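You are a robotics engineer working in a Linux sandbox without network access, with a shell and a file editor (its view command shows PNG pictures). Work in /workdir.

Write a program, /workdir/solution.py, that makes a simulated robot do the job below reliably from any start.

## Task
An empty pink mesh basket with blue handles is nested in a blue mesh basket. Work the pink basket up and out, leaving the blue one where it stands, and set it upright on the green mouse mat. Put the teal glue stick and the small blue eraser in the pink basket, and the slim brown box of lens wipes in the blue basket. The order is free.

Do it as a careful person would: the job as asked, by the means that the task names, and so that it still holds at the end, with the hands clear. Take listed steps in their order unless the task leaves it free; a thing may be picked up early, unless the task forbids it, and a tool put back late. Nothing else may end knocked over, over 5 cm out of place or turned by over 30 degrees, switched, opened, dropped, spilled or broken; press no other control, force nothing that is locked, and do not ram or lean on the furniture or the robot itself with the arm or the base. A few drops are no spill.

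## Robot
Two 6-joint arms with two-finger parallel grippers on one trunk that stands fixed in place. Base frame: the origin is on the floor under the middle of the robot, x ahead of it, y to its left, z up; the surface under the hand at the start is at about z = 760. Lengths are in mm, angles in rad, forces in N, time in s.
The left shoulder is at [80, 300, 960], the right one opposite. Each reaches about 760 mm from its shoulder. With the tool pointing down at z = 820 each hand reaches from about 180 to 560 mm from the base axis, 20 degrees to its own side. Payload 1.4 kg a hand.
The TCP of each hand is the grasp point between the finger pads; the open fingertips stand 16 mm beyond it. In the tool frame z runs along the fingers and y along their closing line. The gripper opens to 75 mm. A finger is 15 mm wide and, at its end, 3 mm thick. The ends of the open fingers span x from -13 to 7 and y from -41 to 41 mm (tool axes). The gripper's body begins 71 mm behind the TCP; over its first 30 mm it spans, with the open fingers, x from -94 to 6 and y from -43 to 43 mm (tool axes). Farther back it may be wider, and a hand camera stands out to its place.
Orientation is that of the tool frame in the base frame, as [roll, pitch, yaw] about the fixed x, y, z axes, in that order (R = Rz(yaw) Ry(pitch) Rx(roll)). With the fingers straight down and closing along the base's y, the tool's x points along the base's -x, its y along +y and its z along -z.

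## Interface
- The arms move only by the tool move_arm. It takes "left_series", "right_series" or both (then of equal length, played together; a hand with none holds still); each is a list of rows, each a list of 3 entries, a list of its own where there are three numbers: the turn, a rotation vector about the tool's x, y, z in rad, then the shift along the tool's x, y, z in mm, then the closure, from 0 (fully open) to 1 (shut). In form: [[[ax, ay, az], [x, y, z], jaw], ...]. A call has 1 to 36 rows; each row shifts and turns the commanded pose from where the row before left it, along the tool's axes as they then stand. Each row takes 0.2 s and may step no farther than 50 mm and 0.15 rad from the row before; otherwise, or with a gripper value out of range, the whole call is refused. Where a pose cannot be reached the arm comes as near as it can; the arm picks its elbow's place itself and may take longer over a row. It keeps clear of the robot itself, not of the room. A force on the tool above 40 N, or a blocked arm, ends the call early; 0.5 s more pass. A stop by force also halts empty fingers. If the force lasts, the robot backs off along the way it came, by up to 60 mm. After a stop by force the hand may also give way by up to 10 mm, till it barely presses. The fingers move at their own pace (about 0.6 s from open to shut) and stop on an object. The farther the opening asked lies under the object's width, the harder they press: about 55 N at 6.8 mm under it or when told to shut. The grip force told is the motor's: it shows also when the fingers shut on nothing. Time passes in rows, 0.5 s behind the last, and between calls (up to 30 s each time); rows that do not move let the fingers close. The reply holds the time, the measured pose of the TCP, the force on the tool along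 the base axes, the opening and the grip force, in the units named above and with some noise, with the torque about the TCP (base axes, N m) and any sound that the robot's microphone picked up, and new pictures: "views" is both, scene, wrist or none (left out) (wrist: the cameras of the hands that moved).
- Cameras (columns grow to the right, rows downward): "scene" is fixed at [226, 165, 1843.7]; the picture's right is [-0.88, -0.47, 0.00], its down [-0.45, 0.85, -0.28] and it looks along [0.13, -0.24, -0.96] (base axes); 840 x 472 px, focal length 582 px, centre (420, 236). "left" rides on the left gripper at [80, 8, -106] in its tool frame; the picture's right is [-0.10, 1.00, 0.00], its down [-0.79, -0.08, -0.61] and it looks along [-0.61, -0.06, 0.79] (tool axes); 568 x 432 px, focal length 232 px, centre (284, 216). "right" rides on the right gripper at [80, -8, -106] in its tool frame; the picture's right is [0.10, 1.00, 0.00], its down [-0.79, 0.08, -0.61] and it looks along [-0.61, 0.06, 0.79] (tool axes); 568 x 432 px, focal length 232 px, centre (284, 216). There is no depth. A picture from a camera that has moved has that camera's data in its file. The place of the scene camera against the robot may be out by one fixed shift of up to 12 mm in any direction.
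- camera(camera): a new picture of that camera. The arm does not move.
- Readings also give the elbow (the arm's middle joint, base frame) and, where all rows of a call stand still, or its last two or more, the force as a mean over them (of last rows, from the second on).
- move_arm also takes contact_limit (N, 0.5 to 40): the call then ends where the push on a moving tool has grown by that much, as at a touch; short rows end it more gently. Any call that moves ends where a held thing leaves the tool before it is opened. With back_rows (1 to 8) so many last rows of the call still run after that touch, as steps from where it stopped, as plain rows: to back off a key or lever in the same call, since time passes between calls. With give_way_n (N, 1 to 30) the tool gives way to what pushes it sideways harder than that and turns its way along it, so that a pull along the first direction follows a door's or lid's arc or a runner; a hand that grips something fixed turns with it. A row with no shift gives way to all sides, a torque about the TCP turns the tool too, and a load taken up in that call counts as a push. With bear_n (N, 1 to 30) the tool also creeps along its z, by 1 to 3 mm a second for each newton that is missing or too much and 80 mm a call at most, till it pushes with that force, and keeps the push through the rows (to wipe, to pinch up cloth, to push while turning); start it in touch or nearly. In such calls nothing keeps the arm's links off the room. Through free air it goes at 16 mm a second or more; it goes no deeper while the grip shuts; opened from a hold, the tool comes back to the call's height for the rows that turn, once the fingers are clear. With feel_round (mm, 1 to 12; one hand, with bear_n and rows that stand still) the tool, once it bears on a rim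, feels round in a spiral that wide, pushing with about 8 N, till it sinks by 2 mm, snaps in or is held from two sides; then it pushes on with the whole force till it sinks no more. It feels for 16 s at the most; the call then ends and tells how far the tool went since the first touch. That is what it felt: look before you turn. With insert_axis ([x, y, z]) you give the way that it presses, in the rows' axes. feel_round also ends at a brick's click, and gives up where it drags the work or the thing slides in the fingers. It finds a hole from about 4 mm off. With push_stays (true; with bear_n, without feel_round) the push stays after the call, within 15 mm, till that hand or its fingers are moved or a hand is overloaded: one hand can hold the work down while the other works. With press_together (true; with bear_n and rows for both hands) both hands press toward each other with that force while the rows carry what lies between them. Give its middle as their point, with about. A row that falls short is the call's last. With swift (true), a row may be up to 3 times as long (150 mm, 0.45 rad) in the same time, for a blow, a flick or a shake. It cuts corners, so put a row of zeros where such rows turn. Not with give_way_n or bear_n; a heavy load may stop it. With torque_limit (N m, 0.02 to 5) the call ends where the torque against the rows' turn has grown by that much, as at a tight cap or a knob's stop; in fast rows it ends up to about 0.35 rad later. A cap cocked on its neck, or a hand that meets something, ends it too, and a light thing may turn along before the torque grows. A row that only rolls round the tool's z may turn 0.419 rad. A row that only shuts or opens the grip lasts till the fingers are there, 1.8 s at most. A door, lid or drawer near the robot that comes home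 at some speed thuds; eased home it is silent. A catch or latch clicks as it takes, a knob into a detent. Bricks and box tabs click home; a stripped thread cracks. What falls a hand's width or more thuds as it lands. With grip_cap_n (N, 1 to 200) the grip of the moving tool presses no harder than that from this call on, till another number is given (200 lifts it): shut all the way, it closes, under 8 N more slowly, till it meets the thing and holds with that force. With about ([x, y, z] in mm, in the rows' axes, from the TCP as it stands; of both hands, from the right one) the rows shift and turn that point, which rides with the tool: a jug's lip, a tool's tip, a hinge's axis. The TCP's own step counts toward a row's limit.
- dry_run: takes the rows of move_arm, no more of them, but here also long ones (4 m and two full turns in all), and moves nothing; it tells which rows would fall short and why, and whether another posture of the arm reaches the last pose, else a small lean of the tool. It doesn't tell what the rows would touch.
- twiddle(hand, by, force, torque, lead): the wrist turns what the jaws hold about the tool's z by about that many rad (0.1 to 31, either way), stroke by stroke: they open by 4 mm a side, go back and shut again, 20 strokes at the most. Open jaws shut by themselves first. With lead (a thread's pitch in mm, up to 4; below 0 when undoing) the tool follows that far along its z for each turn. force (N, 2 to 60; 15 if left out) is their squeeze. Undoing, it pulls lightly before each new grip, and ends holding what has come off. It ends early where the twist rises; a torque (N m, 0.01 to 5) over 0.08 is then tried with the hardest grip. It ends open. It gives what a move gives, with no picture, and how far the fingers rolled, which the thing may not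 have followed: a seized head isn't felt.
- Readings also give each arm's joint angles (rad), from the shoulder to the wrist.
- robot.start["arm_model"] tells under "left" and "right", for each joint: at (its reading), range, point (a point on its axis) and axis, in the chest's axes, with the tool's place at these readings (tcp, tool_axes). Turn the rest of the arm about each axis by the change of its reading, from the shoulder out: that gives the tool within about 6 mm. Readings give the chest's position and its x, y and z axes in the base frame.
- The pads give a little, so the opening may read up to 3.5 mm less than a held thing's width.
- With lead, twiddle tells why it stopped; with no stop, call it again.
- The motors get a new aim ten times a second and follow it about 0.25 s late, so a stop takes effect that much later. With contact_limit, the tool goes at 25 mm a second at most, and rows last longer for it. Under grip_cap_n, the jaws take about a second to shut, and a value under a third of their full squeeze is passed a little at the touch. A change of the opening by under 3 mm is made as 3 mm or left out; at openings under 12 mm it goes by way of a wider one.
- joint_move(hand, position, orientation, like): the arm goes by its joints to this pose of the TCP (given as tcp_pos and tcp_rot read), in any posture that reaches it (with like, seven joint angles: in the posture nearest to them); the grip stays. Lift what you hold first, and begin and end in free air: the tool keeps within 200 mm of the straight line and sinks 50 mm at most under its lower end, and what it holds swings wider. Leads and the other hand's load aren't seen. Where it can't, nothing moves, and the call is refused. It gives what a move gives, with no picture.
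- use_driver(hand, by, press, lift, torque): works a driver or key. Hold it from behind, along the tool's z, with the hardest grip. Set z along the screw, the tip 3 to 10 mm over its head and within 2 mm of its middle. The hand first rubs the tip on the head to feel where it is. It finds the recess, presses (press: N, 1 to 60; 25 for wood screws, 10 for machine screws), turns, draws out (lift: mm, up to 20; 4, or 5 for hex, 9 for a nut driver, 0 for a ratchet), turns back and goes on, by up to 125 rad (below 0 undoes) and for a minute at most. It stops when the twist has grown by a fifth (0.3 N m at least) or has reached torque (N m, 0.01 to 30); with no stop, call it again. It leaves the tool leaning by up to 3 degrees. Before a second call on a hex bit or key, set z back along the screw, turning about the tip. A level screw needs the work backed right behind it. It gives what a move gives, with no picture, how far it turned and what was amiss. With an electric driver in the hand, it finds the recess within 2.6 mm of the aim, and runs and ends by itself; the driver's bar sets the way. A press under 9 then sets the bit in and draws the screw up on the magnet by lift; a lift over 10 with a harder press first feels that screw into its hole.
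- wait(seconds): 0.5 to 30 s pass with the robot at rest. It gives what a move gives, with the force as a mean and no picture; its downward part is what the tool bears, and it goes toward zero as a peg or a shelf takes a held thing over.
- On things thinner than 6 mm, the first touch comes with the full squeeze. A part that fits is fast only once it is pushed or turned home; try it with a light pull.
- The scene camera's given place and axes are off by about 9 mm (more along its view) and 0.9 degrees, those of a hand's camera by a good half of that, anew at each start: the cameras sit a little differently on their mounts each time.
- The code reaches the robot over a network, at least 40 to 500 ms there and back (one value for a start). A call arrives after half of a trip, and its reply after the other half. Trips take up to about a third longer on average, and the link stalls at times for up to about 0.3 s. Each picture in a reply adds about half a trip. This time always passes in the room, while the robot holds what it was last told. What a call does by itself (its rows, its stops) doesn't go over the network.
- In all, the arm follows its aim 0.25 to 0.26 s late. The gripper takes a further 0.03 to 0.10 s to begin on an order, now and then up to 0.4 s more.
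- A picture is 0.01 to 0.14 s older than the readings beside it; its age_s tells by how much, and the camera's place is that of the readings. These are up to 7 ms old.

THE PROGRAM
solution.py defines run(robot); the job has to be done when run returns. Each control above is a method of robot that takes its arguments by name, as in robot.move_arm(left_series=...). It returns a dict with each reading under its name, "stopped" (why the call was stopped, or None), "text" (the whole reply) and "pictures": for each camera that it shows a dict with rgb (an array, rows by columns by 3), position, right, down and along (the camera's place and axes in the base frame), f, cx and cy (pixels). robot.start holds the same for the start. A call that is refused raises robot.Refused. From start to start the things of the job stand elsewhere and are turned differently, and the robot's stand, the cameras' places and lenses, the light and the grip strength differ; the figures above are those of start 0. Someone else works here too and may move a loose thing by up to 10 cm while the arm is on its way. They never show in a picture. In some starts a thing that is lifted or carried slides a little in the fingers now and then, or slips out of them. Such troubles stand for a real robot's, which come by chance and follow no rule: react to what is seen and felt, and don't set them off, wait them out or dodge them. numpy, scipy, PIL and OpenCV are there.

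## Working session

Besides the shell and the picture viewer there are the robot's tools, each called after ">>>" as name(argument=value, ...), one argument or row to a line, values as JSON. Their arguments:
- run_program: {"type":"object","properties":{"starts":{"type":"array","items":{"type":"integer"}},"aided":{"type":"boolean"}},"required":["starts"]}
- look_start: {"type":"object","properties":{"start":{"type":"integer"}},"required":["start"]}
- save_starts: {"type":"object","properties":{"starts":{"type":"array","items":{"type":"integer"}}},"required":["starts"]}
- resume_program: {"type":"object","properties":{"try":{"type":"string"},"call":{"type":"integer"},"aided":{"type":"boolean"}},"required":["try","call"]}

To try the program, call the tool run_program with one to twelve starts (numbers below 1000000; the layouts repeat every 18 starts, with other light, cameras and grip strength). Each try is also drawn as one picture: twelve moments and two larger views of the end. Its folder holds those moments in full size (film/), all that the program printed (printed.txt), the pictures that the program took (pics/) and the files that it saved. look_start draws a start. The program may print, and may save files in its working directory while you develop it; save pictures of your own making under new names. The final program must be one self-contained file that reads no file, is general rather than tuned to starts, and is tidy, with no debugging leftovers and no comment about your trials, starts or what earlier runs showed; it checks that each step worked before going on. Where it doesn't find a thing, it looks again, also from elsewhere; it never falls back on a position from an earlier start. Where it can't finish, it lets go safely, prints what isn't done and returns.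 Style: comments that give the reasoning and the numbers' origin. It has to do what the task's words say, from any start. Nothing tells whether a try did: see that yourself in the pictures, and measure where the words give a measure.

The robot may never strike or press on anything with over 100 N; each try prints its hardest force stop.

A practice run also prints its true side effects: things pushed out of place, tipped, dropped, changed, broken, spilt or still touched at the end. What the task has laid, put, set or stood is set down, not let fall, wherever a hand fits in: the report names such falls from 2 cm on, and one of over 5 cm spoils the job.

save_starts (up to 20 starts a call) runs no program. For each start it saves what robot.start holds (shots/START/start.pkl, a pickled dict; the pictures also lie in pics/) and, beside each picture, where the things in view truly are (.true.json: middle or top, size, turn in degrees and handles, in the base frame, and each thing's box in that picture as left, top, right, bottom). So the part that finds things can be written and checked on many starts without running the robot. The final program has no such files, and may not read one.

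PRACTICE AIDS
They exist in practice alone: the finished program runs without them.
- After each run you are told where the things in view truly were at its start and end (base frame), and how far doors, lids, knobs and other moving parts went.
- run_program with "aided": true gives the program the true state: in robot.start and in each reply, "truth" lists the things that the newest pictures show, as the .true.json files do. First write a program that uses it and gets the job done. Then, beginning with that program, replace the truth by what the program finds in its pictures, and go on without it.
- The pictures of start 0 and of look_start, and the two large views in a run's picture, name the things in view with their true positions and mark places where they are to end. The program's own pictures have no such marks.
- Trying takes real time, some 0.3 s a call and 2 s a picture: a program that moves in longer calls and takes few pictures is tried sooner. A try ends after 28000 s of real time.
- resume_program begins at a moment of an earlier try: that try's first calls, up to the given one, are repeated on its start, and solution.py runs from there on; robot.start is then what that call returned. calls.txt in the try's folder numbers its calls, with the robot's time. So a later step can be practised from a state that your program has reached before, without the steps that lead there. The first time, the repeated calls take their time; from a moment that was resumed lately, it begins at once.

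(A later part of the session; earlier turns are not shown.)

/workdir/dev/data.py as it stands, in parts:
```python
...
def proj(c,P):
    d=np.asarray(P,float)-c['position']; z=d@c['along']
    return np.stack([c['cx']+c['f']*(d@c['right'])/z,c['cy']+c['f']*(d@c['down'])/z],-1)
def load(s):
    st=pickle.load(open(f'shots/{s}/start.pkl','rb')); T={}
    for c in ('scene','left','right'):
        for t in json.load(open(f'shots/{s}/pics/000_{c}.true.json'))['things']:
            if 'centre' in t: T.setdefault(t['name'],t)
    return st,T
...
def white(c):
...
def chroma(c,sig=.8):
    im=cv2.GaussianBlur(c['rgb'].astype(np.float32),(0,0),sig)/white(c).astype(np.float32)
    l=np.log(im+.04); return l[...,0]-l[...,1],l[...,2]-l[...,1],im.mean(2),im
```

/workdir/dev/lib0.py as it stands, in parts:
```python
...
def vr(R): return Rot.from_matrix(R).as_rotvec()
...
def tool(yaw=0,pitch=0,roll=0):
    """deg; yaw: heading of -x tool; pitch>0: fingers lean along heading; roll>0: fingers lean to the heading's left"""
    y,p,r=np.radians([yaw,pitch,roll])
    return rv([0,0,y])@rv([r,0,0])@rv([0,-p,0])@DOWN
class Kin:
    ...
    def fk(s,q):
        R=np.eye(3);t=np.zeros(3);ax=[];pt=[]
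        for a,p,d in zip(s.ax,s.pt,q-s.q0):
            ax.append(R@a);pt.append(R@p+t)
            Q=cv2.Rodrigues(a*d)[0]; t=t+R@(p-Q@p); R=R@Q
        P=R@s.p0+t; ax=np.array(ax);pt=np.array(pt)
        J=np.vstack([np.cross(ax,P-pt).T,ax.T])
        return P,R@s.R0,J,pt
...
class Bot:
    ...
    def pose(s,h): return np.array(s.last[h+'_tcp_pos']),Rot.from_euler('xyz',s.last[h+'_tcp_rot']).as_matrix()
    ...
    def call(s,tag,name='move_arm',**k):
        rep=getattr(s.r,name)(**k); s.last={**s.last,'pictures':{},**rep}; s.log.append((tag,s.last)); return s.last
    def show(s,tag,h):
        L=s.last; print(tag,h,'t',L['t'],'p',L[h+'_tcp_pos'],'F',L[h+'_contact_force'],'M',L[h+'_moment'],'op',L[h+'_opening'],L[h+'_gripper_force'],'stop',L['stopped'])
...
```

View /workdir/pics/v.png

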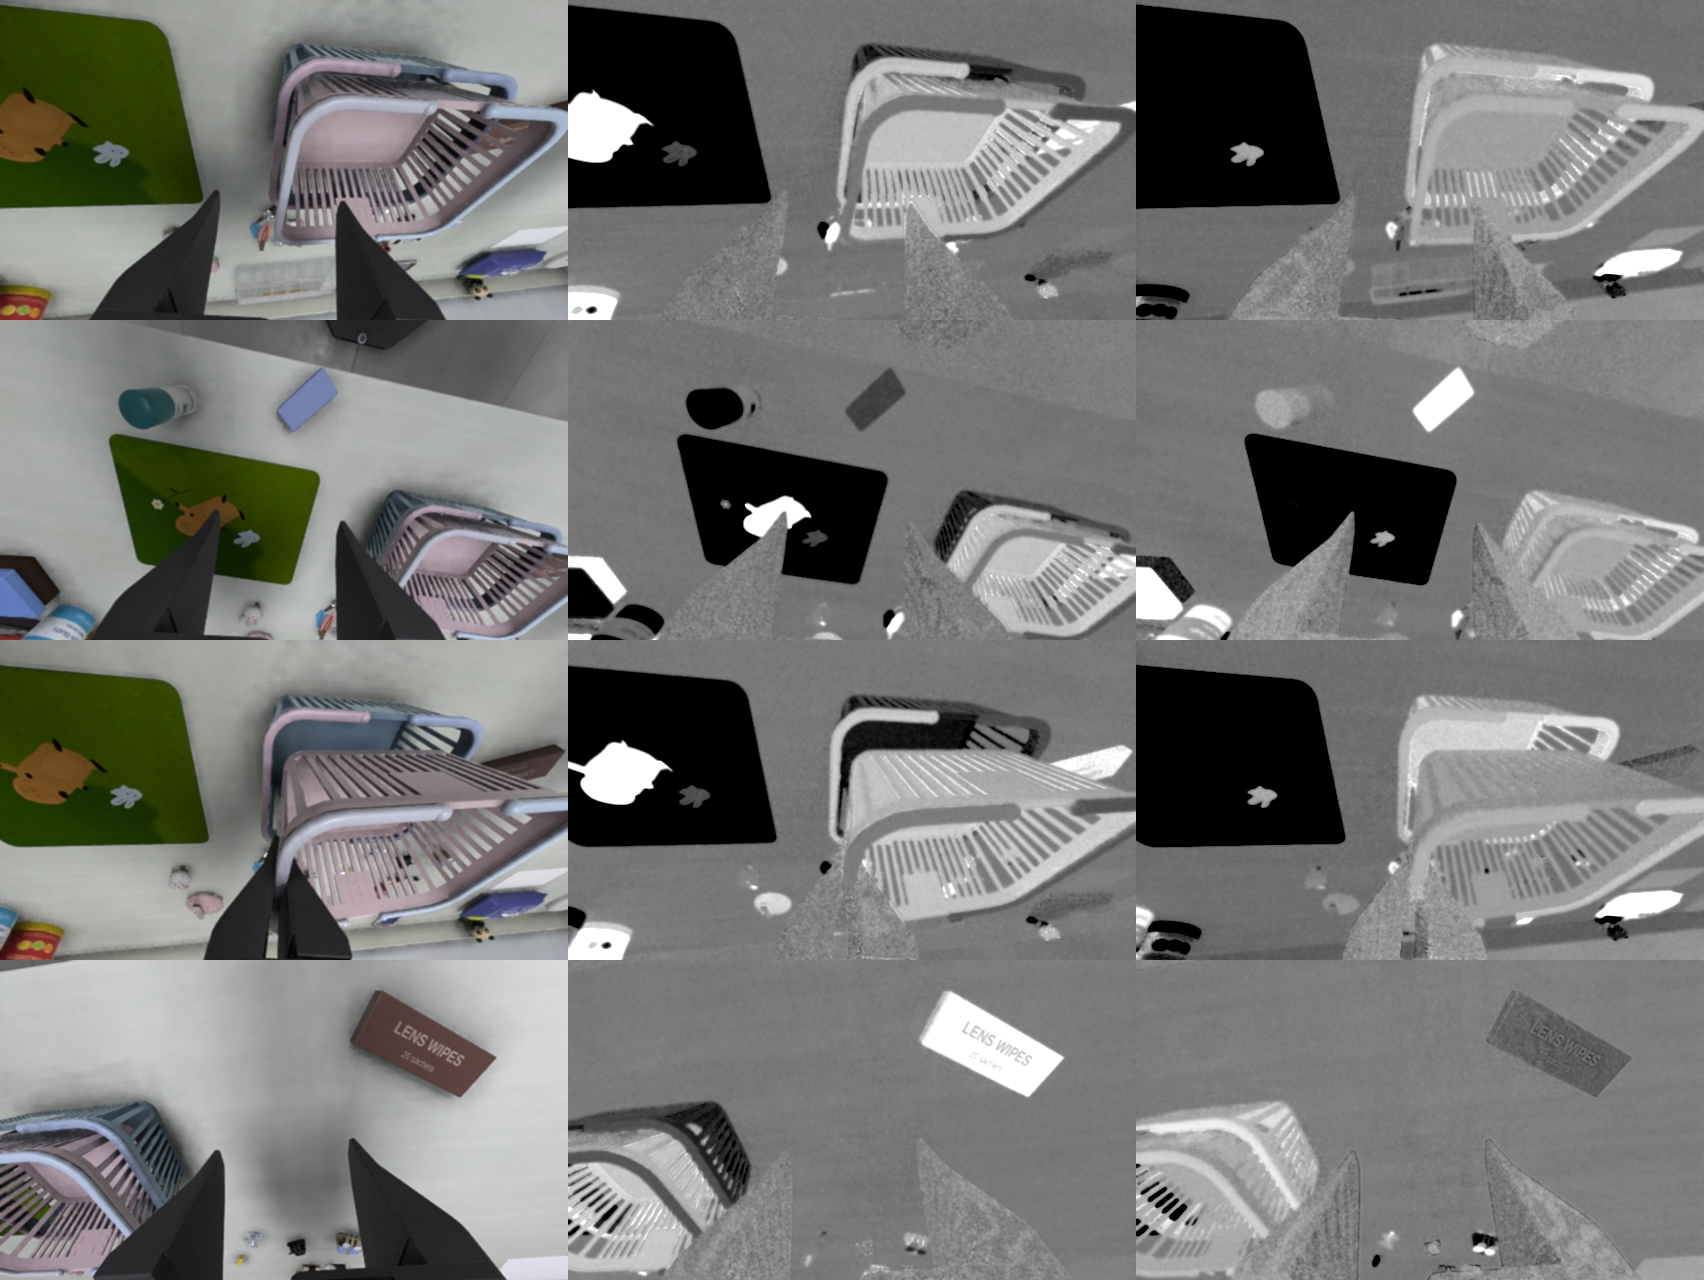

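```bash
cd /workdir && cat > dev/vis0.py <<'E'
from data import *
from scipy.optimize import least_squares
from scipy.ndimage import map_coordinates
from scipy.spatial.transform import Rotation as Rot
def rv(v): return cv2.Rodrigues(np.asarray(v,float))[0]
def ring(lx,ly,r,z,n=6):
    a=np.linspace(0,np.pi/2,n); out=[]
    for k,(sx,sy) in enumerate([(1,1),(-1,1),(-1,-1),(1,-1)]):
        out.append(np.c_[sx*(lx/2-r)+r*np.cos(a+k*np.pi/2),sy*(ly/2-r)+r*np.sin(a+k*np.pi/2),0*a+z])
    return np.vstack(out)
def block(l,w,h,r=.5): return np.vstack([ring(l,w,r,0,2),ring(l,w,r,h,2)])
def place(P,x,y,z,yaw): return P@rv([0,0,yaw]).T+[x,y,z]
def sdist(uv,pts):
    h=uv[cv2.convexHull(uv.astype(np.float32),returnPoints=False).ravel()]
    e=np.roll(h,-1,0)-h; n=np.c_[e[:,1],-e[:,0]]/np.maximum(np.hypot(*e.T),1e-9)[:,None]
    return (pts@n.T-(h*n).sum(1)).max(1)
def masks(c):
    a,b,l,im=chroma(c)
    R,G,B=im[...,0],im[...,1],im[...,2]
    dark=(l<.36)&(abs(a)<.12)&(abs(b)<.15)
    dark=cv2.morphologyEx(dark.astype(np.uint8),cv2.MORPH_OPEN,np.ones((7,7)))
    M={'mat':((b<-.4),G-B),'box':((a>.17)&(b<.06)&(b>-.2)&(l<.75),R-G),'eraser':((b>.17)&(a>-.25)&(a<0.0),B-G),'cap':((a<-.4)&(b>-.15),G-R),
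       'basket':((b>.04)&(B-G>.025)&(a>-.45)&(dark==0),B-G)}
    return M,dark,im
def outline(mask,field,dark,seed,close=3,step=2):
    m=cv2.morphologyEx(mask.astype(np.uint8),cv2.MORPH_OPEN,np.ones((2,2)))
    m=cv2.morphologyEx(m,cv2.MORPH_CLOSE,cv2.getStructuringElement(cv2.MORPH_ELLIPSE,(close,close)))
    n,lab,st,_=cv2.connectedComponentsWithStats(m)
    sm=np.zeros_like(m); cv2.fillConvexPoly(sm,cv2.convexHull(np.clip(seed,-3000,3000).astype(np.int32)),1)
    cnt=np.bincount(lab[sm>0],minlength=n); cnt[0]=0
    if cnt.max()<30: return np.zeros((0,2))
    comp=np.isin(lab,np.nonzero(cnt>.15*cnt.max())[0]).astype(np.uint8)
    near=cv2.dilate(dark,np.ones((9,9))); near[:4]=near[-4:]=1; near[:,:4]=near[:,-4:]=1
    out=[]
    for ct in cv2.findContours(comp,cv2.RETR_EXTERNAL,cv2.CHAIN_APPROX_NONE)[0]:
        p=ct[:,0].astype(float)
        if len(p)<20: continue
        t=np.roll(p,-3,0)-np.roll(p,3,0); nrm=np.c_[-t[:,1],t[:,0]]/np.maximum(np.hypot(*t.T),1e-6)[:,None]
        ok=near[ct[:,0,1],ct[:,0,0]]==0; p,nrm=p[ok][::step],nrm[ok][::step]
        s=np.arange(-3,3.6,.5); q=p[:,None]+s[:,None]*nrm[:,None]
        v=map_coordinates(field,[q[...,1],q[...,0]],order=1)
        g=np.maximum(-np.diff(v,axis=1),0); g=np.maximum(g-.5*g.max(1,keepdims=True),0)+1e-9
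        off=(g*(s[1:]-.25)).sum(1)/g.sum(1)
        out.append(p+off[:,None]*nrm+.5)
    return np.vstack(out) if out else np.zeros((0,2))
def camfix(c,tcp,d):
    Q=rv(d[:3]); o=dict(c); o['position']=tcp+Q@(c['position']-tcp)+d[3:6]
    for k in('right','down','along'): o[k]=Q@c[k]
    if len(d)>6: o['f']=c['f']*(1+d[6])
    return o
S0=dict(matr=12,matl=250,matw=199,rl=165,rw=129,rr=22,hz=81.5,hr=3,bl=126,bw=90,br=10,capr=12.3,cap0=55,cap1=97,el=56,ew=27,eh=16,xl=112,xw=36,xh=17)
def models(S):
    r=S['hr']
    bask=np.vstack([ring(S['rl']-2*r*(1-np.cos(t)),S['rw']-2*r*(1-np.cos(t)),S['rr']-r*(1-np.cos(t)),S['hz']+r*np.sin(t)) for t in (-.8,0,.8,1.57)]+[ring(S['bl'],S['bw'],S['br'],0)])
    d=2*S['capr']
    return dict(mat=ring(S['matl'],S['matw'],S['matr'],2),basket=bask,cap=np.vstack([ring(d,d,d/2,S['cap0']),ring(d,d,d/2,S['cap1']-1.5),ring(d-3,d-3,d/2-1.5,S['cap1'])]),
      eraser=block(S['el'],S['ew'],S['eh'],1.2),box=block(S['xl'],S['xw'],S['xh']))
def world(T,S):
    m=models(S); W={}
    def pl(k,n,dy=0):
        t=T[n]; return place(m[k],t['centre'][0],t['centre'][1],t['foot_top_z'][0],np.radians(t['yaw']+dy))
    W['mat']=[pl('mat','green mouse mat')]; W['cap']=[pl('cap','glue stick')]; W['eraser']=[pl('eraser','blue eraser',90)]; W['box']=[pl('box','lens wipes box')]
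    p=pl('basket','pink basket'); W['basket']=[p,p-[0,0,39.5]]
    return W
def resid(c,W,O):
    return np.concatenate([np.min([sdist(proj(c,P),O[k]) for P in W[k]],0) for k in O])
def observe(c,W):
    M,dark,im=masks(c); O={}
    for k in W:
        P=np.vstack(W[k])
        if ((P-c['position'])@c['along']).min()<15: continue
        o=outline(*M[k],dark,proj(c,P),close=9 if k=='basket' else 3,step=4 if k in('basket','mat') else 2)
        if len(o)>8: O[k]=o
    return O
def fitcam(c,tcp,W,O,nd=6):
    d=np.zeros(nd); sg=np.array([.07]*3+[8]*3+[.02])[:nd]
    for sc in (15,4,1):
        f=lambda d:np.r_[(lambda r:np.sign(r)*sc*np.sqrt(np.log1p((r/sc)**2)))(resid(camfix(c,tcp,d),W,O))/3,d/sg]
        d=least_squares(f,d,x_scale=sg,max_nfev=15).x
    return d
def draw(c,W,O):
    im=np.clip(c['rgb']/white(c)*170,0,255).astype(np.uint8)
    for k in O:
        for P in W[k]: cv2.polylines(im,[cv2.convexHull(((proj(c,P)-.5)*16).astype(np.int32))],True,(255,255,0),1,cv2.LINE_AA,4)
        for p in O[k]: im[int(p[1]),int(p[0])]=(255,0,0)
    return im
E
cat > dev/t7.py <<'E'
from vis0 import *
T=load(0)[1]; W=world(T,S0)
log=pickle.load(open('runs/003_start0/log.pkl','rb')); ims=[]
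for t,r in log:
    for h,c in r['pictures'].items():
        tcp=np.array(r[h+'_tcp_pos']) if h!='scene' else c['position']
        O=observe(c,W)
        if len(O)<2: continue
        d=fitcam(c,tcp,W,O); c2=camfix(c,tcp,d); e=resid(c2,W,O)
        R=Rot.from_euler('xyz',r[h+'_tcp_rot']).as_matrix() if h!='scene' else np.eye(3)
        print(h,tcp,'rot',np.degrees(d[:3]),'tool',np.degrees(R.T@d[:3]),'tr',d[3:],'tool',R.T@d[3:],'med',np.median(abs(e)).round(2),''.join(k[0] for k in O))
        if h=='right': ims.append(draw(c2,W,O)[:330])
cv2.imwrite('pics/v.png',np.vstack([np.hstack(ims[i:i+3]) for i in (0,3,6)])[...,::-1])
E
time python3 dev/t7.py
```

```text
scene [ 226.   165.  1843.7] rot [-0.31  1.25  0.21] tool [-0.31  1.25  0.21] tr [-3.87  0.55  4.68] tool [-3.87  0.55  4.68] med 0.52 mebb
right [ 398.2 -301.1  884.4] rot [-1.43  4.52  2.87] tool [ 1.42  4.53 -2.85] tr [-5.14  2.74  2.59] tool [ 5.13  2.75 -2.61] med 0.7 mceb
left [396.8 300.4 885.6] rot [ 2.1  -1.62 -1.88] tool [-2.1  -1.61  1.89] tr [-4.9   4.41  1.33] tool [ 4.9   4.4  -1.35] med 2.33 bb
right [ 400.7 -299.9  982. ] rot [-1.33  4.35  3.22] tool [ 1.3   4.35 -3.23] tr [-4.74  2.36  2.65] tool [ 4.71  2.36 -2.71] med 0.59 mceb
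left [399.6 300.8 975.8] rot [-1.11 -0.04 -1.66] tool [ 1.08 -0.04  1.68] tr [-5.49 14.73  6.28] tool [ 5.57 14.72 -6.23] med 3.08 bb
scene [ 226.   165.  1843.7] rot [-0.43  1.18  0.07] tool [-0.43  1.18  0.07] tr [-4.96  3.7   5.94] tool [-4.96  3.7   5.94] med 0.53 mebb
left [ 389.    94.1 1004.3] rot [ 1.39 -3.12  0.15] tool [-2.32  1.36  2.11] tr [-0.65  9.05 -5.37] tool [10.21 -0.63 -2.55] med 2.49 mcb
right [379.9 -99.  961.5] rot [-3.65  2.61  3.19] tool [ 3.67  2.63 -3.15] tr [-1.6  -6.29 -0.33] tool [ 1.61 -6.29  0.3 ] med 0.42 mceb
left [ 388.9   93.4 1003.5] rot [ 0.96 -3.5  -0.15] tool [-2.38  0.94  2.57] tr [-0.   10.87 -5.2 ] tool [11.39  0.02 -3.92] med 2.42 mceb
left [ 389.    93.3 1003.6] rot [ 1.04 -3.5  -0.2 ] tool [-2.35  1.    2.61] tr [ 0.21  9.18 -5.27] tool [10.24  0.22 -2.68] med 1.45 mceb
left [ 389.    93.2 1003.6] rot [ 1.05 -3.47 -0.21] tool [-2.32  1.02  2.6 ] tr [ 0.26  9.52 -5.04] tool [10.32  0.28 -3.09] med 1.02 mceb
left [ 389.1   93.1 1003.7] rot [ 1.1  -3.52 -0.2 ] tool [-2.36  1.07  2.63] tr [ 0.1   8.76 -5.18] tool [ 9.88  0.09 -2.45] med 0.72 mceb
left [ 389.1   93.  1003.7] rot [ 1.04 -3.41 -0.12] tool [-2.34  1.01  2.5 ] tr [ 0.33  9.32 -5.05] tool [10.18  0.34 -2.95] med 1.4 mceb
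right [428.7 -57.5 965.7] rot [-4.68  2.38  3.42] tool [ 1.97  4.44 -3.96] tr [ -6.44 -10.41  -4.57] tool [11.6  -5.67  2.01] med 0.3 mb
right [441.4 -43.6 933. ] rot [-4.45  2.34  2.7 ] tool [ 2.17  4.23 -3.16] tr [ -6.43 -14.55  -6.86] tool [13.83 -9.42  4.5 ] med 0.36 mb
right [489.1 -77.9 909.2] rot [-4.19  2.56  2.86] tool [ 3.26  3.16 -3.41] tr [ -5.77  -4.46 -10.87] tool [ 8.54 -6.94  7.1 ] med 0.29 mb
right [ 429.8 -198.4  925.5] rot [-2.66  3.83  3.61] tool [ 2.53  3.9  -3.63] tr [-4.02 -0.93  1.18] tool [ 4.01 -0.86 -1.25] med 0.52 mceb
right [ 381.  -200.8  894.5] rot [-2.79  3.91  3.23] tool [-0.23  4.84 -3.18] tr [-1.42 -7.63  2.38] tool [ 5.94 -5.02 -2.33] med 0.45 mceb
right [ 380.3 -199.   901.7] rot [-2.5   3.71  3.52] tool [ 4.27  1.34 -3.52] tr [-4.72  2.1  -1.13] tool [ 5.   -1.31  1.13] med 0.39 meb
right [ 379.5 -199.7  900.1] rot [-2.59  3.95  3.63] tool [ 3.93 -2.61 -3.64] tr [-1.34  3.38 -3.26] tool [ 3.39 -1.35  3.25] med 0.27 mce
right [ 380.7 -202.1  899.5] rot [-2.88  3.94  3.45] tool [ 2.9  -3.91 -3.46] tr [ 0.58  1.57 -5.1 ] tool [1.67 0.08 5.1 ] med 0.24 mce
right [ 479.2 -278.2  865.6] rot [-1.39  4.59  3.27] tool [ 1.33  4.61 -3.26] tr [-6.21  2.67  0.56] tool [ 6.2   2.67 -0.65] med 0.55 mceb
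real	0m2.532s
user	0m2.556s
sys	0m0.128s
```

View /workdir/pics/v.png

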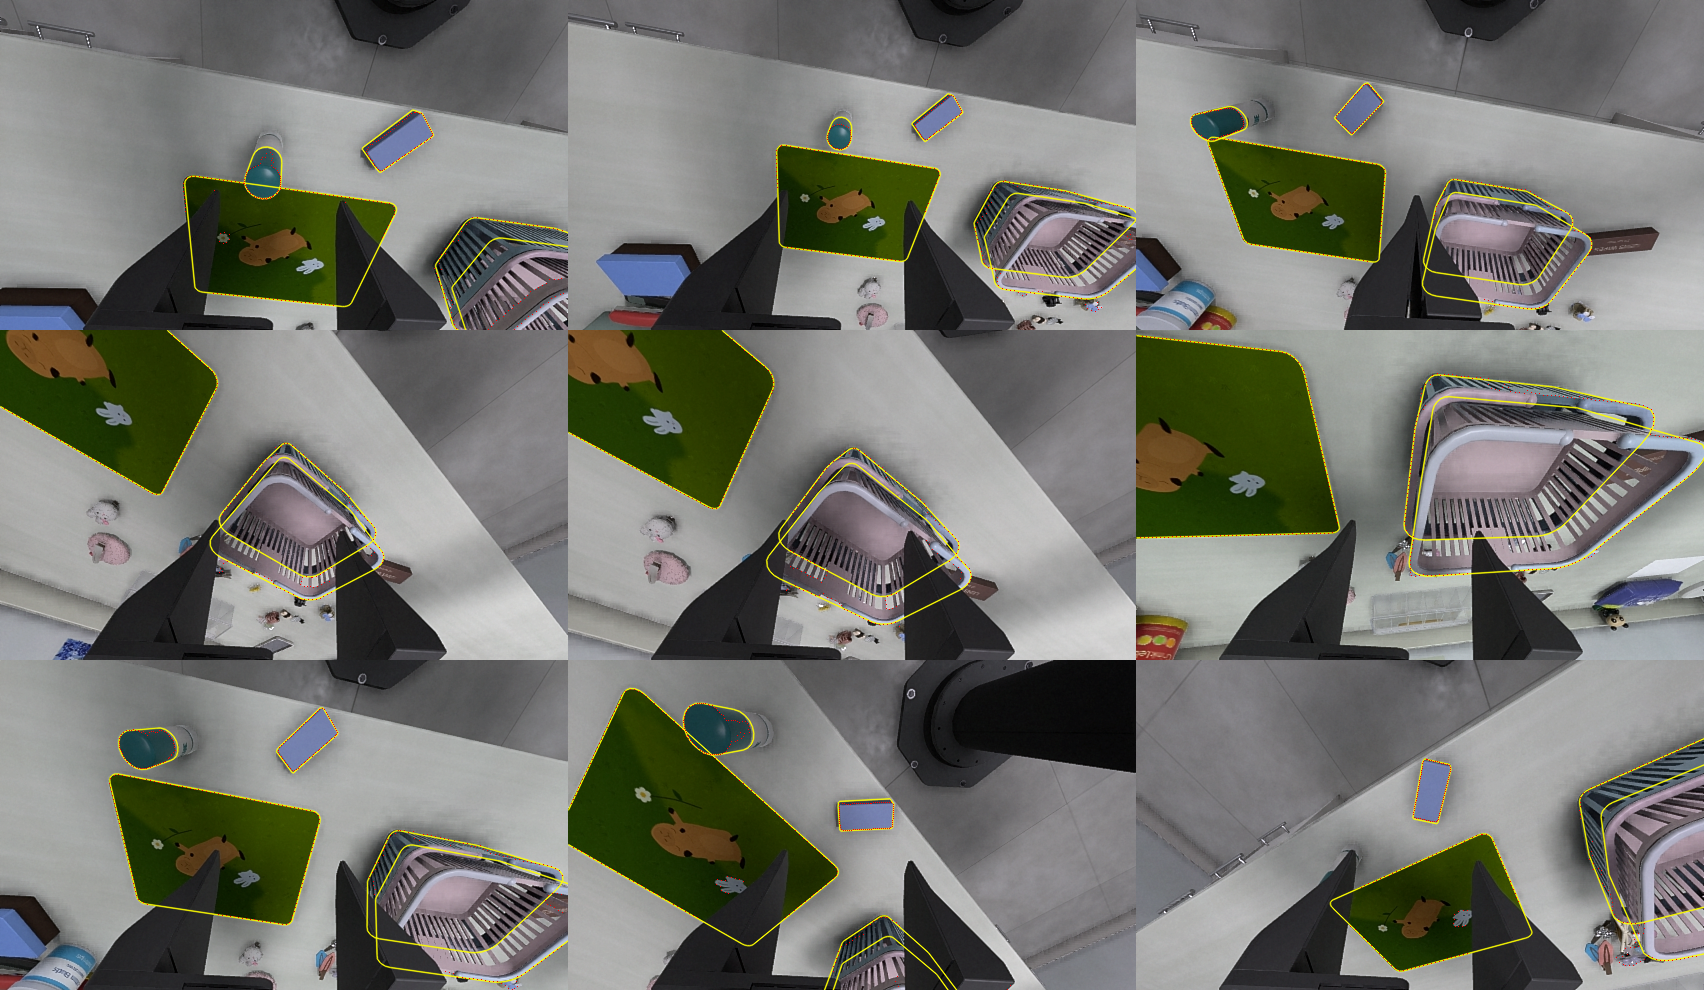

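```bash
cd /workdir && cat > dev/t8.py <<'E'
from vis0 import *
obs=[]
T=load(0)[1]
log=pickle.load(open('runs/003_start0/log.pkl','rb'))
items=[(T,r,'right') for t,r in log[1:] if 'right' in r['pictures']]
log=pickle.load(open('runs/004_start0/log.pkl','rb'))
items+=[(T,r,'right') for t,r in log[1:5] if 'right' in r['pictures']]+[(T,log[5][1],'left')]
for s in range(0,36):
    st,T=load(s); items+=[(T,st,'right'),(T,st,'left')]
for T,r,h in items:
    c=r['pictures'][h]; tcp=np.array(r[h+'_tcp_pos']); W=world(T,S0); O=observe(c,W)
    if len(O)<2: continue
    d=fitcam(c,tcp,W,O); e=resid(camfix(c,tcp,d),W,O)
    if np.median(abs(e))<1.3: obs.append([T,c,tcp,O,d])
print(len(obs),len(items))
keys=[k for k in S0 if k not in('matl','matw')]; S=dict(S0); ff=0; off=np.zeros(2)
for it in range(8):
    H=np.zeros((len(keys)+3,)*2);g=np.zeros(len(keys)+3); tot=[]; Js=[]
    for o in obs:
        T,c,tcp,O,d=o
        def f(S,d,ff,off):
            c2=dict(camfix(c,tcp,np.r_[d,ff])); c2['cx']+=off[0]; c2['cy']+=off[1]; return resid(c2,world(T,S),O)
        r=f(S,d,ff,off); w=1/(1+(r/.7)**2); tot.append(np.median(abs(r)))
        A=np.array([(f({**S,k:S[k]+.1},d,ff,off)-r)/.1 for k in keys]+[(f(S,d,ff+1e-3,off)-r)/1e-3]+[(f(S,d,ff,off+e*.1)-r)/.1 for e in np.eye(2)]).T
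        B=np.array([(f(S,d+e*s,ff,off)-r)/s for e,s in zip(np.eye(6),[1e-3]*3+[.1]*3)]).T
        Bw=B*w[:,None]; Aw=A*w[:,None]; Ci=np.linalg.inv(B.T@Bw+np.diag(1/np.array([.07]*3+[8]*3)**2))
        H+=A.T@Aw-Aw.T@B@Ci@Bw.T@A; g+=Aw.T@r-Aw.T@B@Ci@Bw.T@r; Js.append((Ci,Bw,A,r))
    dx=-np.linalg.solve(H+np.eye(len(g))*.5,g)
    for k,v in zip(keys,dx): S[k]+=v
    ff+=dx[-3]; off+=dx[-2:]
    for o,(Ci,Bw,A,r) in zip(obs,Js): o[4]=o[4]-Ci@Bw.T@(r+A@dx)
    print(np.mean(tot).round(3),round(ff,4),off)
print({k:round(float(v),1) for k,v in S.items()})
pickle.dump(S,open('dev/S.pkl','wb'))
D=np.array([o[4] for o in obs[15:]]); print('rot sd',np.degrees(D[:,:3]).mean(0),np.degrees(D[:,:3]).std(0),'tr',D[:,3:].mean(0),D[:,3:].std(0),abs(D[:,3:]).max(0))
E
time python3 dev/t8.py
```

```text
65 88
0.639 -0.0103 [-0.47 -0.76]
0.448 -0.0149 [-0.41 -1.26]
0.433 -0.0168 [-0.35 -1.47]
0.441 -0.0178 [-0.34 -1.6 ]
0.438 -0.0183 [-0.32 -1.7 ]
0.502 -0.0188 [-0.29 -1.77]
0.441 -0.019 [-0.27 -1.85]
0.487 -0.0194 [-0.24 -1.88]
{'matr': 13.3, 'matl': 250.0, 'matw': 199.0, 'rl': 163.4, 'rw': 128.0, 'rr': 23.2, 'hz': 83.0, 'hr': 0.0, 'bl': 119.7, 'bw': 91.7, 'br': 10.9, 'capr': 11.9, 'cap0': 58.7, 'cap1': 94.9, 'el': 54.9, 'ew': 25.8, 'eh': 14.0, 'xl': 112.8, 'xw': 35.4, 'xh': 13.0}
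rot sd [-0.11 -0.01  0.09] [1.38 2.37 1.96] tr [ 0.79 -0.27 -4.17] [4.16 3.4  4.32] [11.21  8.44 12.58]
real	0m20.743s
user	0m20.708s
sys	0m0.373s
```

```bash
cd /workdir && cat > dev/t9.py <<'E'
from vis0 import *
T=load(0)[1]
S=dict(S0,matr=13,rl=164,rw=128,rr=23,hz=81.5,hr=2.5,bl=122,bw=90,br=11)
W=world(T,S); obs=[]
for run,sl in(('003',slice(0,99)),('004',slice(1,5))):
  for t,r in pickle.load(open(f'runs/{run}_start0/log.pkl','rb'))[sl]:
    if 'right' not in r['pictures']: continue
    c=r['pictures']['right']; tcp=np.array(r['right_tcp_pos']); O=observe(c,W)
    if len(O)<2 or 'mat' not in O: continue
    obs.append((c,tcp,O,fitcam(c,tcp,W,O),r))
def und(O,k):
    out={}
    for n,p in O.items():
        q=(p+k[2:4]-[284,216])/231.5; r2=(q**2).sum(1,keepdims=True); out[n]=q*(1+k[0]+k[1]*r2)*231.5+[284,216]
    return out
for use in ([0,0,0,0],[1,0,0,0],[1,1,0,0],[1,1,1,1],[0,0,1,1]):
    use=np.array(use)
    def F(x):
        r=np.concatenate([resid(camfix(c,tcp,x[4+6*i:10+6*i]),W,und({k:O[k] for k in O if k in('mat','basket')},x[:4]*use)) for i,(c,tcp,O,d,_) in enumerate(obs)])
        return np.r_[np.sign(r)*.5*np.sqrt(np.log1p((r/.5)**2)),x[:4]*.01]
    x0=np.r_[np.zeros(4),np.concatenate([o[3] for o in obs])]
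    s=least_squares(F,x0,x_scale=np.r_[.01,.01,1,1,np.tile([.01]*3+[2]*3,len(obs))],max_nfev=12)
    print(use,np.round(s.x[:4]*[100,100,1,1],2),round(s.cost,1))
E
time python3 dev/t9.py
```

```text
[0 0 0 0] [0. 0. 0. 0.] 725.3
[1 0 0 0] [-1.39  0.    0.    0.  ] 717.4
[1 1 0 0] [-1.8 -0.3  0.   0. ] 715.3
[1 1 1 1] [-0.99 -0.21  1.21  1.41] 708.0
[0 0 1 1] [0.   0.   1.11 2.17] 711.3
real	0m17.605s
user	0m24.754s
sys	0m0.068s
```

```bash
cd /workdir && sed -e 's/^    dx=-np.linalg.solve(H+np.eye(len(g))\*.5,g)/    dx=-np.linalg.solve(H+np.diag([.5]*len(keys)+[1e12]*3),g)/' dev/t8.py > dev/t8b.py && python3 dev/t8b.py | tail -3 && cat > dev/t10.py <<'E'
from vis0 import *
from lib0 import Kin,vr
T=load(0)[1]; S=pickle.load(open('dev/S.pkl','rb'))
W=world(T,S); obs=[]
for run,sl in(('003',slice(0,99)),('004',slice(1,5))):
  log=pickle.load(open(f'runs/{run}_start0/log.pkl','rb')); K=Kin(log[0][1],'right')
  for t,r in log[sl]:
    if 'right' not in r['pictures']: continue
    c=r['pictures']['right']; tcp=np.array(r['right_tcp_pos']); O=observe(c,W)
    if len(O)<2 or 'mat' not in O: continue
    d=fitcam(c,tcp,W,O); q=np.array(r['right_joint angles'])[K.idx]; P,R,J,pt=K.fk(q)
    Rm=Rot.from_euler('xyz',r['right_tcp_rot']).as_matrix()
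    # gravity lever of a lumped mass at the wrist
    tau=np.array([np.cross(pt[4]-pt[i],[0,0,-1])@J[3:,i] for i in range(3)]+[np.cross(P-Rm[:,2]*90-Rm[:,0]*44-pt[i],[0,0,-1])@J[3:,i] for i in (3,4,5)])
    obs.append((d,J,Rm,tau,q)); print(q,'fk-read',P-tcp,'|',np.degrees(d[:3]),d[3:])
for name,ncol in (('off+mount',12),('+grav',16)):
    A=[];y=[]
    for d,J,R,tau,q in obs:
        Jr=np.vstack([J[3:],J[:3]]); M=np.zeros((6,6)); M[:3,:3]=R; M[3:,3:]=R
        A.append(np.c_[Jr,M,(Jr*tau/400)[:,1:5]][:,:ncol]); y.append(d)
    w=np.array([1/.005]*3+[1/1.5]*3); A=np.array(A); y=np.array(y)
    sg=np.array([.04]*6+[.01]*3+[4]*3+[.03]*4)[:ncol]
    x=np.linalg.lstsq(np.vstack([(A*w[:,None]).reshape(-1,ncol),np.diag(1/sg)]),np.r_[(y*w).ravel(),np.zeros(ncol)],rcond=None)[0]
    e=y-A@x; print(name,np.degrees(x[:9]),x[9:12],np.degrees(x[12:])); print('rms',np.degrees(e[:,:3]).std(0),e[:,3:].std(0),'max',abs(e[:,3:]).max(0))
E
python3 dev/t10.py
```

```text
0.468 -0.0 [-0.  0.]
{'matr': 13.5, 'matl': 250.0, 'matw': 199.0, 'rl': 163.7, 'rw': 127.6, 'rr': 23.0, 'hz': 84.1, 'hr': -0.4, 'bl': 121.1, 'bw': 90.5, 'br': 10.6, 'capr': 11.9, 'cap0': 59.0, 'cap1': 95.5, 'el': 54.9, 'ew': 25.9, 'eh': 14.2, 'xl': 112.5, 'xw': 35.4, 'xh': 12.9}
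rot sd [-0.07 -0.52  0.06] [1.41 2.41 1.96] tr [-1.26 -0.11 -0.04] [4.27 3.23 4.38] [ 9.01  8.58 10.19]
[-0.01  0.47  1.63  1.04  1.57 -0.  ] fk-read [0.44 0.03 0.44] | [-1.02  3.92  3.1 ] [-5.5   1.98 -0.1 ]
[0.   0.43 1.29 1.41 1.57 0.  ] fk-read [0.26 0.24 0.05] | [-1.06  3.97  3.27] [-5.97  1.25  1.23]
[0.5  0.58 1.15 1.41 1.56 0.5 ] fk-read [-0.11 -0.15  0.02] | [-3.59  2.62  3.14] [-1.33 -6.04 -0.1 ]
[0.58 0.66 0.99 1.27 1.58 0.04] fk-read [-0.01 -0.   -0.1 ] | [-4.85  2.79  3.32] [-5.18 -9.49 -3.19]
[0.59 0.8  0.87 1.29 1.59 0.07] fk-read [-0.18  0.35  0.1 ] | [-4.64  2.81  2.64] [ -5.28 -13.76  -5.53]
[0.41 0.63 1.3  0.81 1.49 0.47] fk-read [0.37 0.01 0.32] | [-4.34  2.93  2.73] [-5.03 -3.85 -9.9 ]
[0.24 0.6  1.25 1.27 1.57 0.22] fk-read [-0.32 -0.16  0.08] | [-2.48  3.45  3.61] [-4.88 -1.36  0.59]
[ 0.34  0.46  1.6   1.1   1.57 -0.34] fk-read [-0.09 -0.6   0.14] | [-2.94  3.59  3.25] [-2.21 -7.27  0.97]
[0.2  0.38 1.69 1.07 1.57 0.88] fk-read [ 0.03  0.19 -0.04] | [-2.25  3.36  3.65] [-5.2   1.2  -2.04]
[0.18 0.25 1.87 1.03 1.57 1.75] fk-read [0.45 0.01 0.05] | [-2.75  3.65  3.53] [-1.33  3.74 -5.41]
[0.18 0.2  1.93 1.01 1.57 2.05] fk-read [ 0.48 -0.23  0.27] | [-3.12  3.63  3.37] [ 0.37  2.   -7.38]
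[0.04 0.8  1.16 1.16 1.57 0.04] fk-read [ 0.46 -0.22 -0.21] | [-1.66  4.17  3.4 ] [-6.86  3.16 -0.42]
[0.41 0.43 1.47 0.81 1.5  0.46] fk-read [0.22 0.04 0.53] | [-4.1   2.56  2.37] [-3.64 -5.6  -8.51]
[0.42 0.52 1.49 0.7  1.5  0.48] fk-read [-0.05 -0.25 -0.08] | [-4.36  2.8   2.24] [-2.99 -5.81 -8.59]
[0.43 0.62 1.49 0.63 1.5  0.48] fk-read [-0.36  0.34  0.05] | [-4.16  2.69  2.47] [-3.3  -6.49 -8.66]
off+mount [ 0.39  3.42 -4.29  5.16  1.85 -2.79 -0.28  0.02 -0.21] [ 2.27  2.07 -1.06] []
rms [0.34 0.26 0.22] [1.22 3.65 2.5 ] max [4.17 6.23 6.15]
+grav [ 0.41  5.05 -3.55  5.24  1.96 -2.77 -0.41  0.07 -0.2 ] [ 2.78  1.94 -0.27] [-1.44 -1.47  3.41  0.49]
rms [0.34 0.25 0.22] [1.36 3.54 1.65] max [3.84 6.23 4.13]
```

```bash
cd /workdir
cat > dev/e3.py <<'E'
def run(robot):
    b=Bot(robot); rec=[]; rng=np.random.default_rng(1)
    cmd={h:b.pose(h) for h in('left','right')}
    def mv(T,tag,step=30,pad=0,**k):
        n=max(max(1,int(np.ceil(max(np.linalg.norm(T[h][0]-cmd[h][0])/step,np.linalg.norm(vr(cmd[h][1].T@T[h][1]))/.12)))) for h in T)
        a={}
        for h,(p,R) in T.items():
            p0,R0=cmd[h]; w=vr(R0.T@R); a[h+'_series']=[[list(w/n),list((R0@rv(w*i/n)).T@(p-p0)/n),0] for i in range(n)]+[[[0,0,0],[0,0,0],0]]*pad
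            cmd[h]=(np.array(p,float),R)
        b.call(tag,**a,**k); rec.append((tag,dict(cmd),b.last))
    try:
        for i in range(14):
            T={}
            for h,s in(('left',1),('right',-1)):
                T[h]=(np.array([rng.uniform(330,500),s*rng.uniform(150,400),rng.uniform(920,945)]),tool(rng.uniform(-80,80),rng.uniform(10,25)))
            mv(T,'big',step=40)
            if i%2: b.call('wait','wait',seconds=1.0); rec.append(('wait',dict(cmd),b.last))
            for j in range(3):
                d=rng.normal(size=3)*rng.choice([1.5,4,10]); d[2]=np.clip(d[2],-8,8)
                mv({h:(cmd[h][0]+d,cmd[h][1]) for h in cmd},'small')
        R=tool(0,22)
        mv({'left':(np.array([400,380,920.]),R)},'big',step=40)
        mv({'left':(np.array([400,380,810.]),R)},'big',step=20)
        for lim in (4,8):
            mv({'left':(cmd['left'][0]-[0,0,55],R)},'touch',step=3,contact_limit=lim); b.show('touch','left'); print(b.last['text'][:300].replace('\n',' | '))
            b.call('wait','wait',seconds=1.0); b.show('wait','left')
            cmd['left']=b.pose('left'); mv({'left':(cmd['left'][0]+[0,0,35],R)},'up',step=10); b.show('up','left')
    finally: pickle.dump((robot.start,rec),open('log.pkl','wb'))
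E
cat dev/lib0.py dev/e3.py > solution.py
```

```text
(no output)
```

>>> run_program(
  starts=[0,4],
)

```text
start 0: the program ran to its end; ended at 108 s after 71 calls; force stops 0; side effects: none; picture: runs/006_start0/film.png
truly, at the start (base frame, mm): pink basket middle [490.0, 0.0, 839.0], turned -90.0 degrees; green mouse mat top [509.0, -287.0, 762.0], turned -88.0 degrees; glue stick middle [392.0, -314.0, 808.0], turned 148.0 degrees; pink basket top [490.0, 0.0, 803.0], turned -90.0 degrees; blue eraser middle [371.0, -192.0, 768.0], turned 50.0 degrees; lens wipes box middle [505.0, 225.0, 768.0], turned -71.0 degrees; blue basket top [490.0, 0.0, 763.0], turned -90.0 degrees; green mouse mat middle [540.0, -280.0, 761.0], turned -90.0 degrees; pink basket right handle middle [490.0, -61.0, 881.0], turned to -0.0 degrees (shut 0.0, open 100.0); pink basket left handle middle [490.0, 61.0, 881.0], turned to -0.0 degrees (shut 0.0, open 100.0); blue basket right handle middle [490.0, -61.0, 842.0], turned to -0.0 degrees (shut 0.0, open 100.0); blue basket left handle middle [490.0, 61.0, 842.0], turned to -0.0 degrees (shut 0.0, open 100.0); blue butterfly claw hair clip jaw middle [685.0, 272.0, 781.0], turned to -0.0 degrees (shut 0.0, open 52.0); blue butterfly claw hair clip middle [685.0, 272.0, 767.0], turned -115.0 degrees; blue basket middle [490.0, 0.0, 799.0], turned -90.0 degrees; black claw hair clip jaw middle [698.0, 194.0, 774.0], turned to -0.0 degrees (shut 0.0, open 52.0)
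truly, at the end (base frame, mm): pink basket middle [490.0, 0.0, 839.0], turned -90.0 degrees; green mouse mat top [509.0, -287.0, 762.0], turned -88.0 degrees; glue stick middle [392.0, -314.0, 808.0], turned 148.0 degrees; pink basket top [490.0, 0.0, 803.0], turned -90.0 degrees; blue eraser middle [371.0, -192.0, 768.0], turned 50.0 degrees; lens wipes box middle [505.0, 225.0, 768.0], turned -71.0 degrees; blue basket top [490.0, 0.0, 763.0], turned -90.0 degrees; pink basket right handle middle [490.0, -61.0, 881.0], turned to -0.0 degrees (shut 0.0, open 100.0); blue basket right handle middle [490.0, -61.0, 842.0], turned to -0.0 degrees (shut 0.0, open 100.0); green mouse mat middle [540.0, -280.0, 761.0], turned -90.0 degrees; blue basket middle [490.0, 0.0, 799.0], turned -90.0 degrees; pink basket left handle middle [490.0, 61.0, 881.0], turned to -0.0 degrees (shut 0.0, open 100.0); blue basket left handle middle [490.0, 61.0, 842.0], turned to -0.0 degrees (shut 0.0, open 100.0); blue butterfly claw hair clip jaw middle [685.0, 272.0, 781.0], turned to -0.0 degrees (shut 0.0, open 52.0); blue butterfly claw hair clip middle [685.0, 272.0, 767.0], turned -115.0 degrees; silver bow hair clip middle [671.0, -67.0, 767.0], turned -33.0 degrees
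truly, parts that move: pink basket right handle turns from 0 (shut) to 100 (open) degrees: -0 at the start, -0 to -0 on the way, -0 at the end; pink basket left handle turns from 0 (shut) to 100 (open) degrees: -0 at the start, -0 to -0 on the way, -0 at the end; blue basket right handle turns from 0 (shut) to 100 (open) degrees: -0 at the start, -0 to -0 on the way, -0 at the end; blue basket left handle turns from 0 (shut) to 100 (open) degrees: -0 at the start, -0 to -0 on the way, -0 at the end; blue butterfly claw hair clip jaw turns from 0 (shut) to 52 (open) degrees: -0 at the start, -0 to -0 on the way, -0 at the end; black claw hair clip jaw turns from 0 (shut) to 52 (open) degrees: -0 at the start, -0 to -0 on the way, -0 at the end
touch left t 97.5 p [401.9, 382.7, 776.5] F [2.9, 0.8, 0.7] M [-0.06, 0.06, -0.07] op 75.0 0.0 stop stopped in row 15 (left hand): the force on the tool changed by as much as was asked; the commanded pose now lies on the row's line, as far along as the tool got
t: 97.5 | left_tcp_pos: [401.9, 382.7, 776.5] | left_tcp_rot: [3.136, 0.388, 3.14] | left_contact_force: [2.9, 0.8, 0.7] | left_moment: [-0.06, 0.06, -0.07] | left_opening: 75.0 | left_gripper_force: 0.0 | left_joint angles: [-0.251, 0.431, 0.0, 2.197, 0.136, 1.482, -0.234] | left_elbow: [186.0, 332.0, 1200.0] | righ
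wait left t 99.2 p [401.9, 382.4, 776.5] F [0.7, 0.3, -0.1] M [-0.02, -0.04, 0.0] op 75.0 0.0 stop None
up left t 100.6 p [396.7, 380.2, 805.9] F [0.1, 0.1, -1.4] M [0.06, -0.07, -0.01] op 75.0 0.0 stop None
touch left t 104.5 p [399.1, 381.3, 776.4] F [-0.4, 0.6, 0.4] M [0.07, -0.01, 0.03] op 75.0 0.2 stop stopped in row 17 (left hand): the force on the tool changed by as much as was asked; the commanded pose now lies on the row's line, as far along as the tool got
t: 104.5 | left_tcp_pos: [399.1, 381.3, 776.4] | left_tcp_rot: [-3.14, 0.374, -3.142] | left_contact_force: [-0.4, 0.6, 0.4] | left_moment: [0.07, -0.01, 0.03] | left_opening: 75.0 | left_gripper_force: 0.2 | left_joint angles: [-0.25, 0.431, 0.0, 2.194, 0.155, 1.48, -0.232] | left_elbow: [185.9, 331.9, 1200.0] | rig
wait left t 106.2 p [399.2, 381.1, 776.4] F [2.3, 0.9, 0.3] M [-0.04, 0.04, -0.02] op 75.0 0.1 stop None
up left t 107.6 p [395.9, 379.6, 805.0] F [-0.1, -0.4, -2.4] M [0.03, -0.05, 0.02] op 75.0 0.0 stop None

start 4: the program ran to its end; ended at 111 s after 71 calls; force stops 0; side effects: none; picture: runs/006_start4/film.png
truly, at the start (base frame, mm): pink basket middle [490.0, 0.0, 839.0], turned -90.0 degrees; green mouse mat top [509.0, -287.0, 762.0], turned -88.0 degrees; glue stick middle [399.0, -200.0, 808.0], turned 43.0 degrees; pink basket top [490.0, 0.0, 803.0], turned -90.0 degrees; blue eraser middle [364.0, -362.0, 768.0], turned 120.0 degrees; lens wipes box middle [519.0, 207.0, 768.0], turned 16.0 degrees; blue basket top [490.0, 0.0, 763.0], turned -90.0 degrees; green mouse mat middle [540.0, -280.0, 761.0], turned -90.0 degrees; pink basket right handle middle [490.0, -61.0, 881.0], turned to -0.0 degrees (shut 0.0, open 100.0); blue basket right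 handle middle [490.0, -61.0, 842.0], turned to -0.0 degrees (shut 0.0, open 100.0); pink basket left handle middle [490.0, 61.0, 881.0], turned to -0.0 degrees (shut 0.0, open 100.0); blue basket left handle middle [490.0, 61.0, 842.0], turned to -0.0 degrees (shut 0.0, open 100.0); blue butterfly claw hair clip jaw middle [685.0, 272.0, 781.0], turned to -0.0 degrees (shut 0.0, open 52.0); blue butterfly claw hair clip middle [685.0, 272.0, 767.0], turned -115.0 degrees; blue basket middle [490.0, 0.0, 799.0], turned -90.0 degrees; black claw hair clip jaw middle [698.0, 194.0, 774.0], turned to -0.0 degrees (shut 0.0, open 52.0)
truly, at the end (base frame, mm): pink basket middle [490.0, 0.0, 839.0], turned -90.0 degrees; green mouse mat top [509.0, -287.0, 762.0], turned -88.0 degrees; glue stick middle [399.0, -200.0, 808.0], turned 43.0 degrees; pink basket top [490.0, 0.0, 803.0], turned -90.0 degrees; blue eraser middle [364.0, -362.0, 768.0], turned 120.0 degrees; lens wipes box middle [519.0, 207.0, 768.0], turned 16.0 degrees; blue basket top [490.0, 0.0, 763.0], turned -90.0 degrees; pink basket right handle middle [490.0, -61.0, 881.0], turned to -0.0 degrees (shut 0.0, open 100.0); blue basket right handle middle [490.0, -61.0, 842.0], turned to -0.0 degrees (shut 0.0, open 100.0); green mouse mat middle [540.0, -280.0, 761.0], turned -90.0 degrees; blue basket middle [490.0, 0.0, 799.0], turned -90.0 degrees; pink basket left handle middle [490.0, 61.0, 881.0], turned to -0.0 degrees (shut 0.0, open 100.0); blue basket left handle middle [490.0, 61.0, 842.0], turned to -0.0 degrees (shut 0.0, open 100.0); blue butterfly claw hair clip jaw middle [685.0, 272.0, 781.0], turned to -0.0 degrees (shut 0.0, open 52.0); blue butterfly claw hair clip middle [685.0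, 272.0, 767.0], turned -115.0 degrees; silver bow hair clip middle [671.0, -67.0, 767.0], turned -33.0 degrees
truly, parts that move: pink basket right handle turns from 0 (shut) to 100 (open) degrees: -0 at the start, -0 to -0 on the way, -0 at the end; blue basket right handle turns from 0 (shut) to 100 (open) degrees: -0 at the start, -0 to -0 on the way, -0 at the end; pink basket left handle turns from 0 (shut) to 100 (open) degrees: -0 at the start, -0 to -0 on the way, -0 at the end; blue basket left handle turns from 0 (shut) to 100 (open) degrees: -0 at the start, -0 to -0 on the way, -0 at the end; blue butterfly claw hair clip jaw turns from 0 (shut) to 52 (open) degrees: -0 at the start, -0 to -0 on the way, -0 at the end; black claw hair clip jaw turns from 0 (shut) to 52 (open) degrees: -0 at the start, -0 to -0 on the way, -0 at the end
touch left t 100.7 p [401.6, 380.5, 773.0] F [-1.4, 0.3, -0.9] M [0.04, -0.05, 0.06] op 75.0 0.0 stop stopped in row 16 (left hand): the force on the tool changed by as much as was asked; the commanded pose now lies on the row's line, as far along as the tool got
t: 100.7 | left_tcp_pos: [401.6, 380.5, 773.0] | left_tcp_rot: [3.133, 0.389, 3.134] | left_contact_force: [-1.4, 0.3, -0.9] | left_moment: [0.04, -0.05, 0.06] | left_opening: 75.0 | left_gripper_force: 0.0 | left_joint angles: [-0.243, 0.438, 0.0, 2.208, 0.115, 1.485, -0.232] | left_elbow: [187.9, 331.9, 1199.0] | r
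wait left t 102.4 p [401.5, 380.6, 773.1] F [0.3, -0.7, -0.4] M [0.04, -0.04, 0.02] op 75.0 0.1 stop None
up left t 103.9 p [395.6, 378.8, 802.9] F [1.2, -1.1, -2.4] M [0.06, -0.04, 0.02] op 75.0 0.1 stop None
touch left t 107.8 p [401.5, 380.2, 772.7] F [-0.3, -0.6, -0.5] M [-0.01, 0.01, -0.01] op 75.0 0.0 stop stopped in row 17 (left hand): the force on the tool changed by as much as was asked; the commanded pose now lies on the row's line, as far along as the tool got
t: 107.8 | left_tcp_pos: [401.5, 380.2, 772.7] | left_tcp_rot: [-3.14, 0.384, 3.141] | left_contact_force: [-0.3, -0.6, -0.5] | left_moment: [-0.01, 0.01, -0.01] | left_opening: 75.0 | left_gripper_force: 0.0 | left_joint angles: [-0.246, 0.442, 0.0, 2.201, 0.124, 1.478, -0.229] | left_elbow: [189.1, 332.1, 1199.0]
wait left t 109.5 p [401.5, 380.2, 772.7] F [-0.3, -0.8, -0.7] M [-0.01, -0.01, -0.03] op 75.0 0.1 stop None
up left t 111.0 p [398.2, 379.5, 801.5] F [0.1, 0.8, -2.8] M [0.05, -0.07, -0.01] op 75.0 0.0 stop None
```

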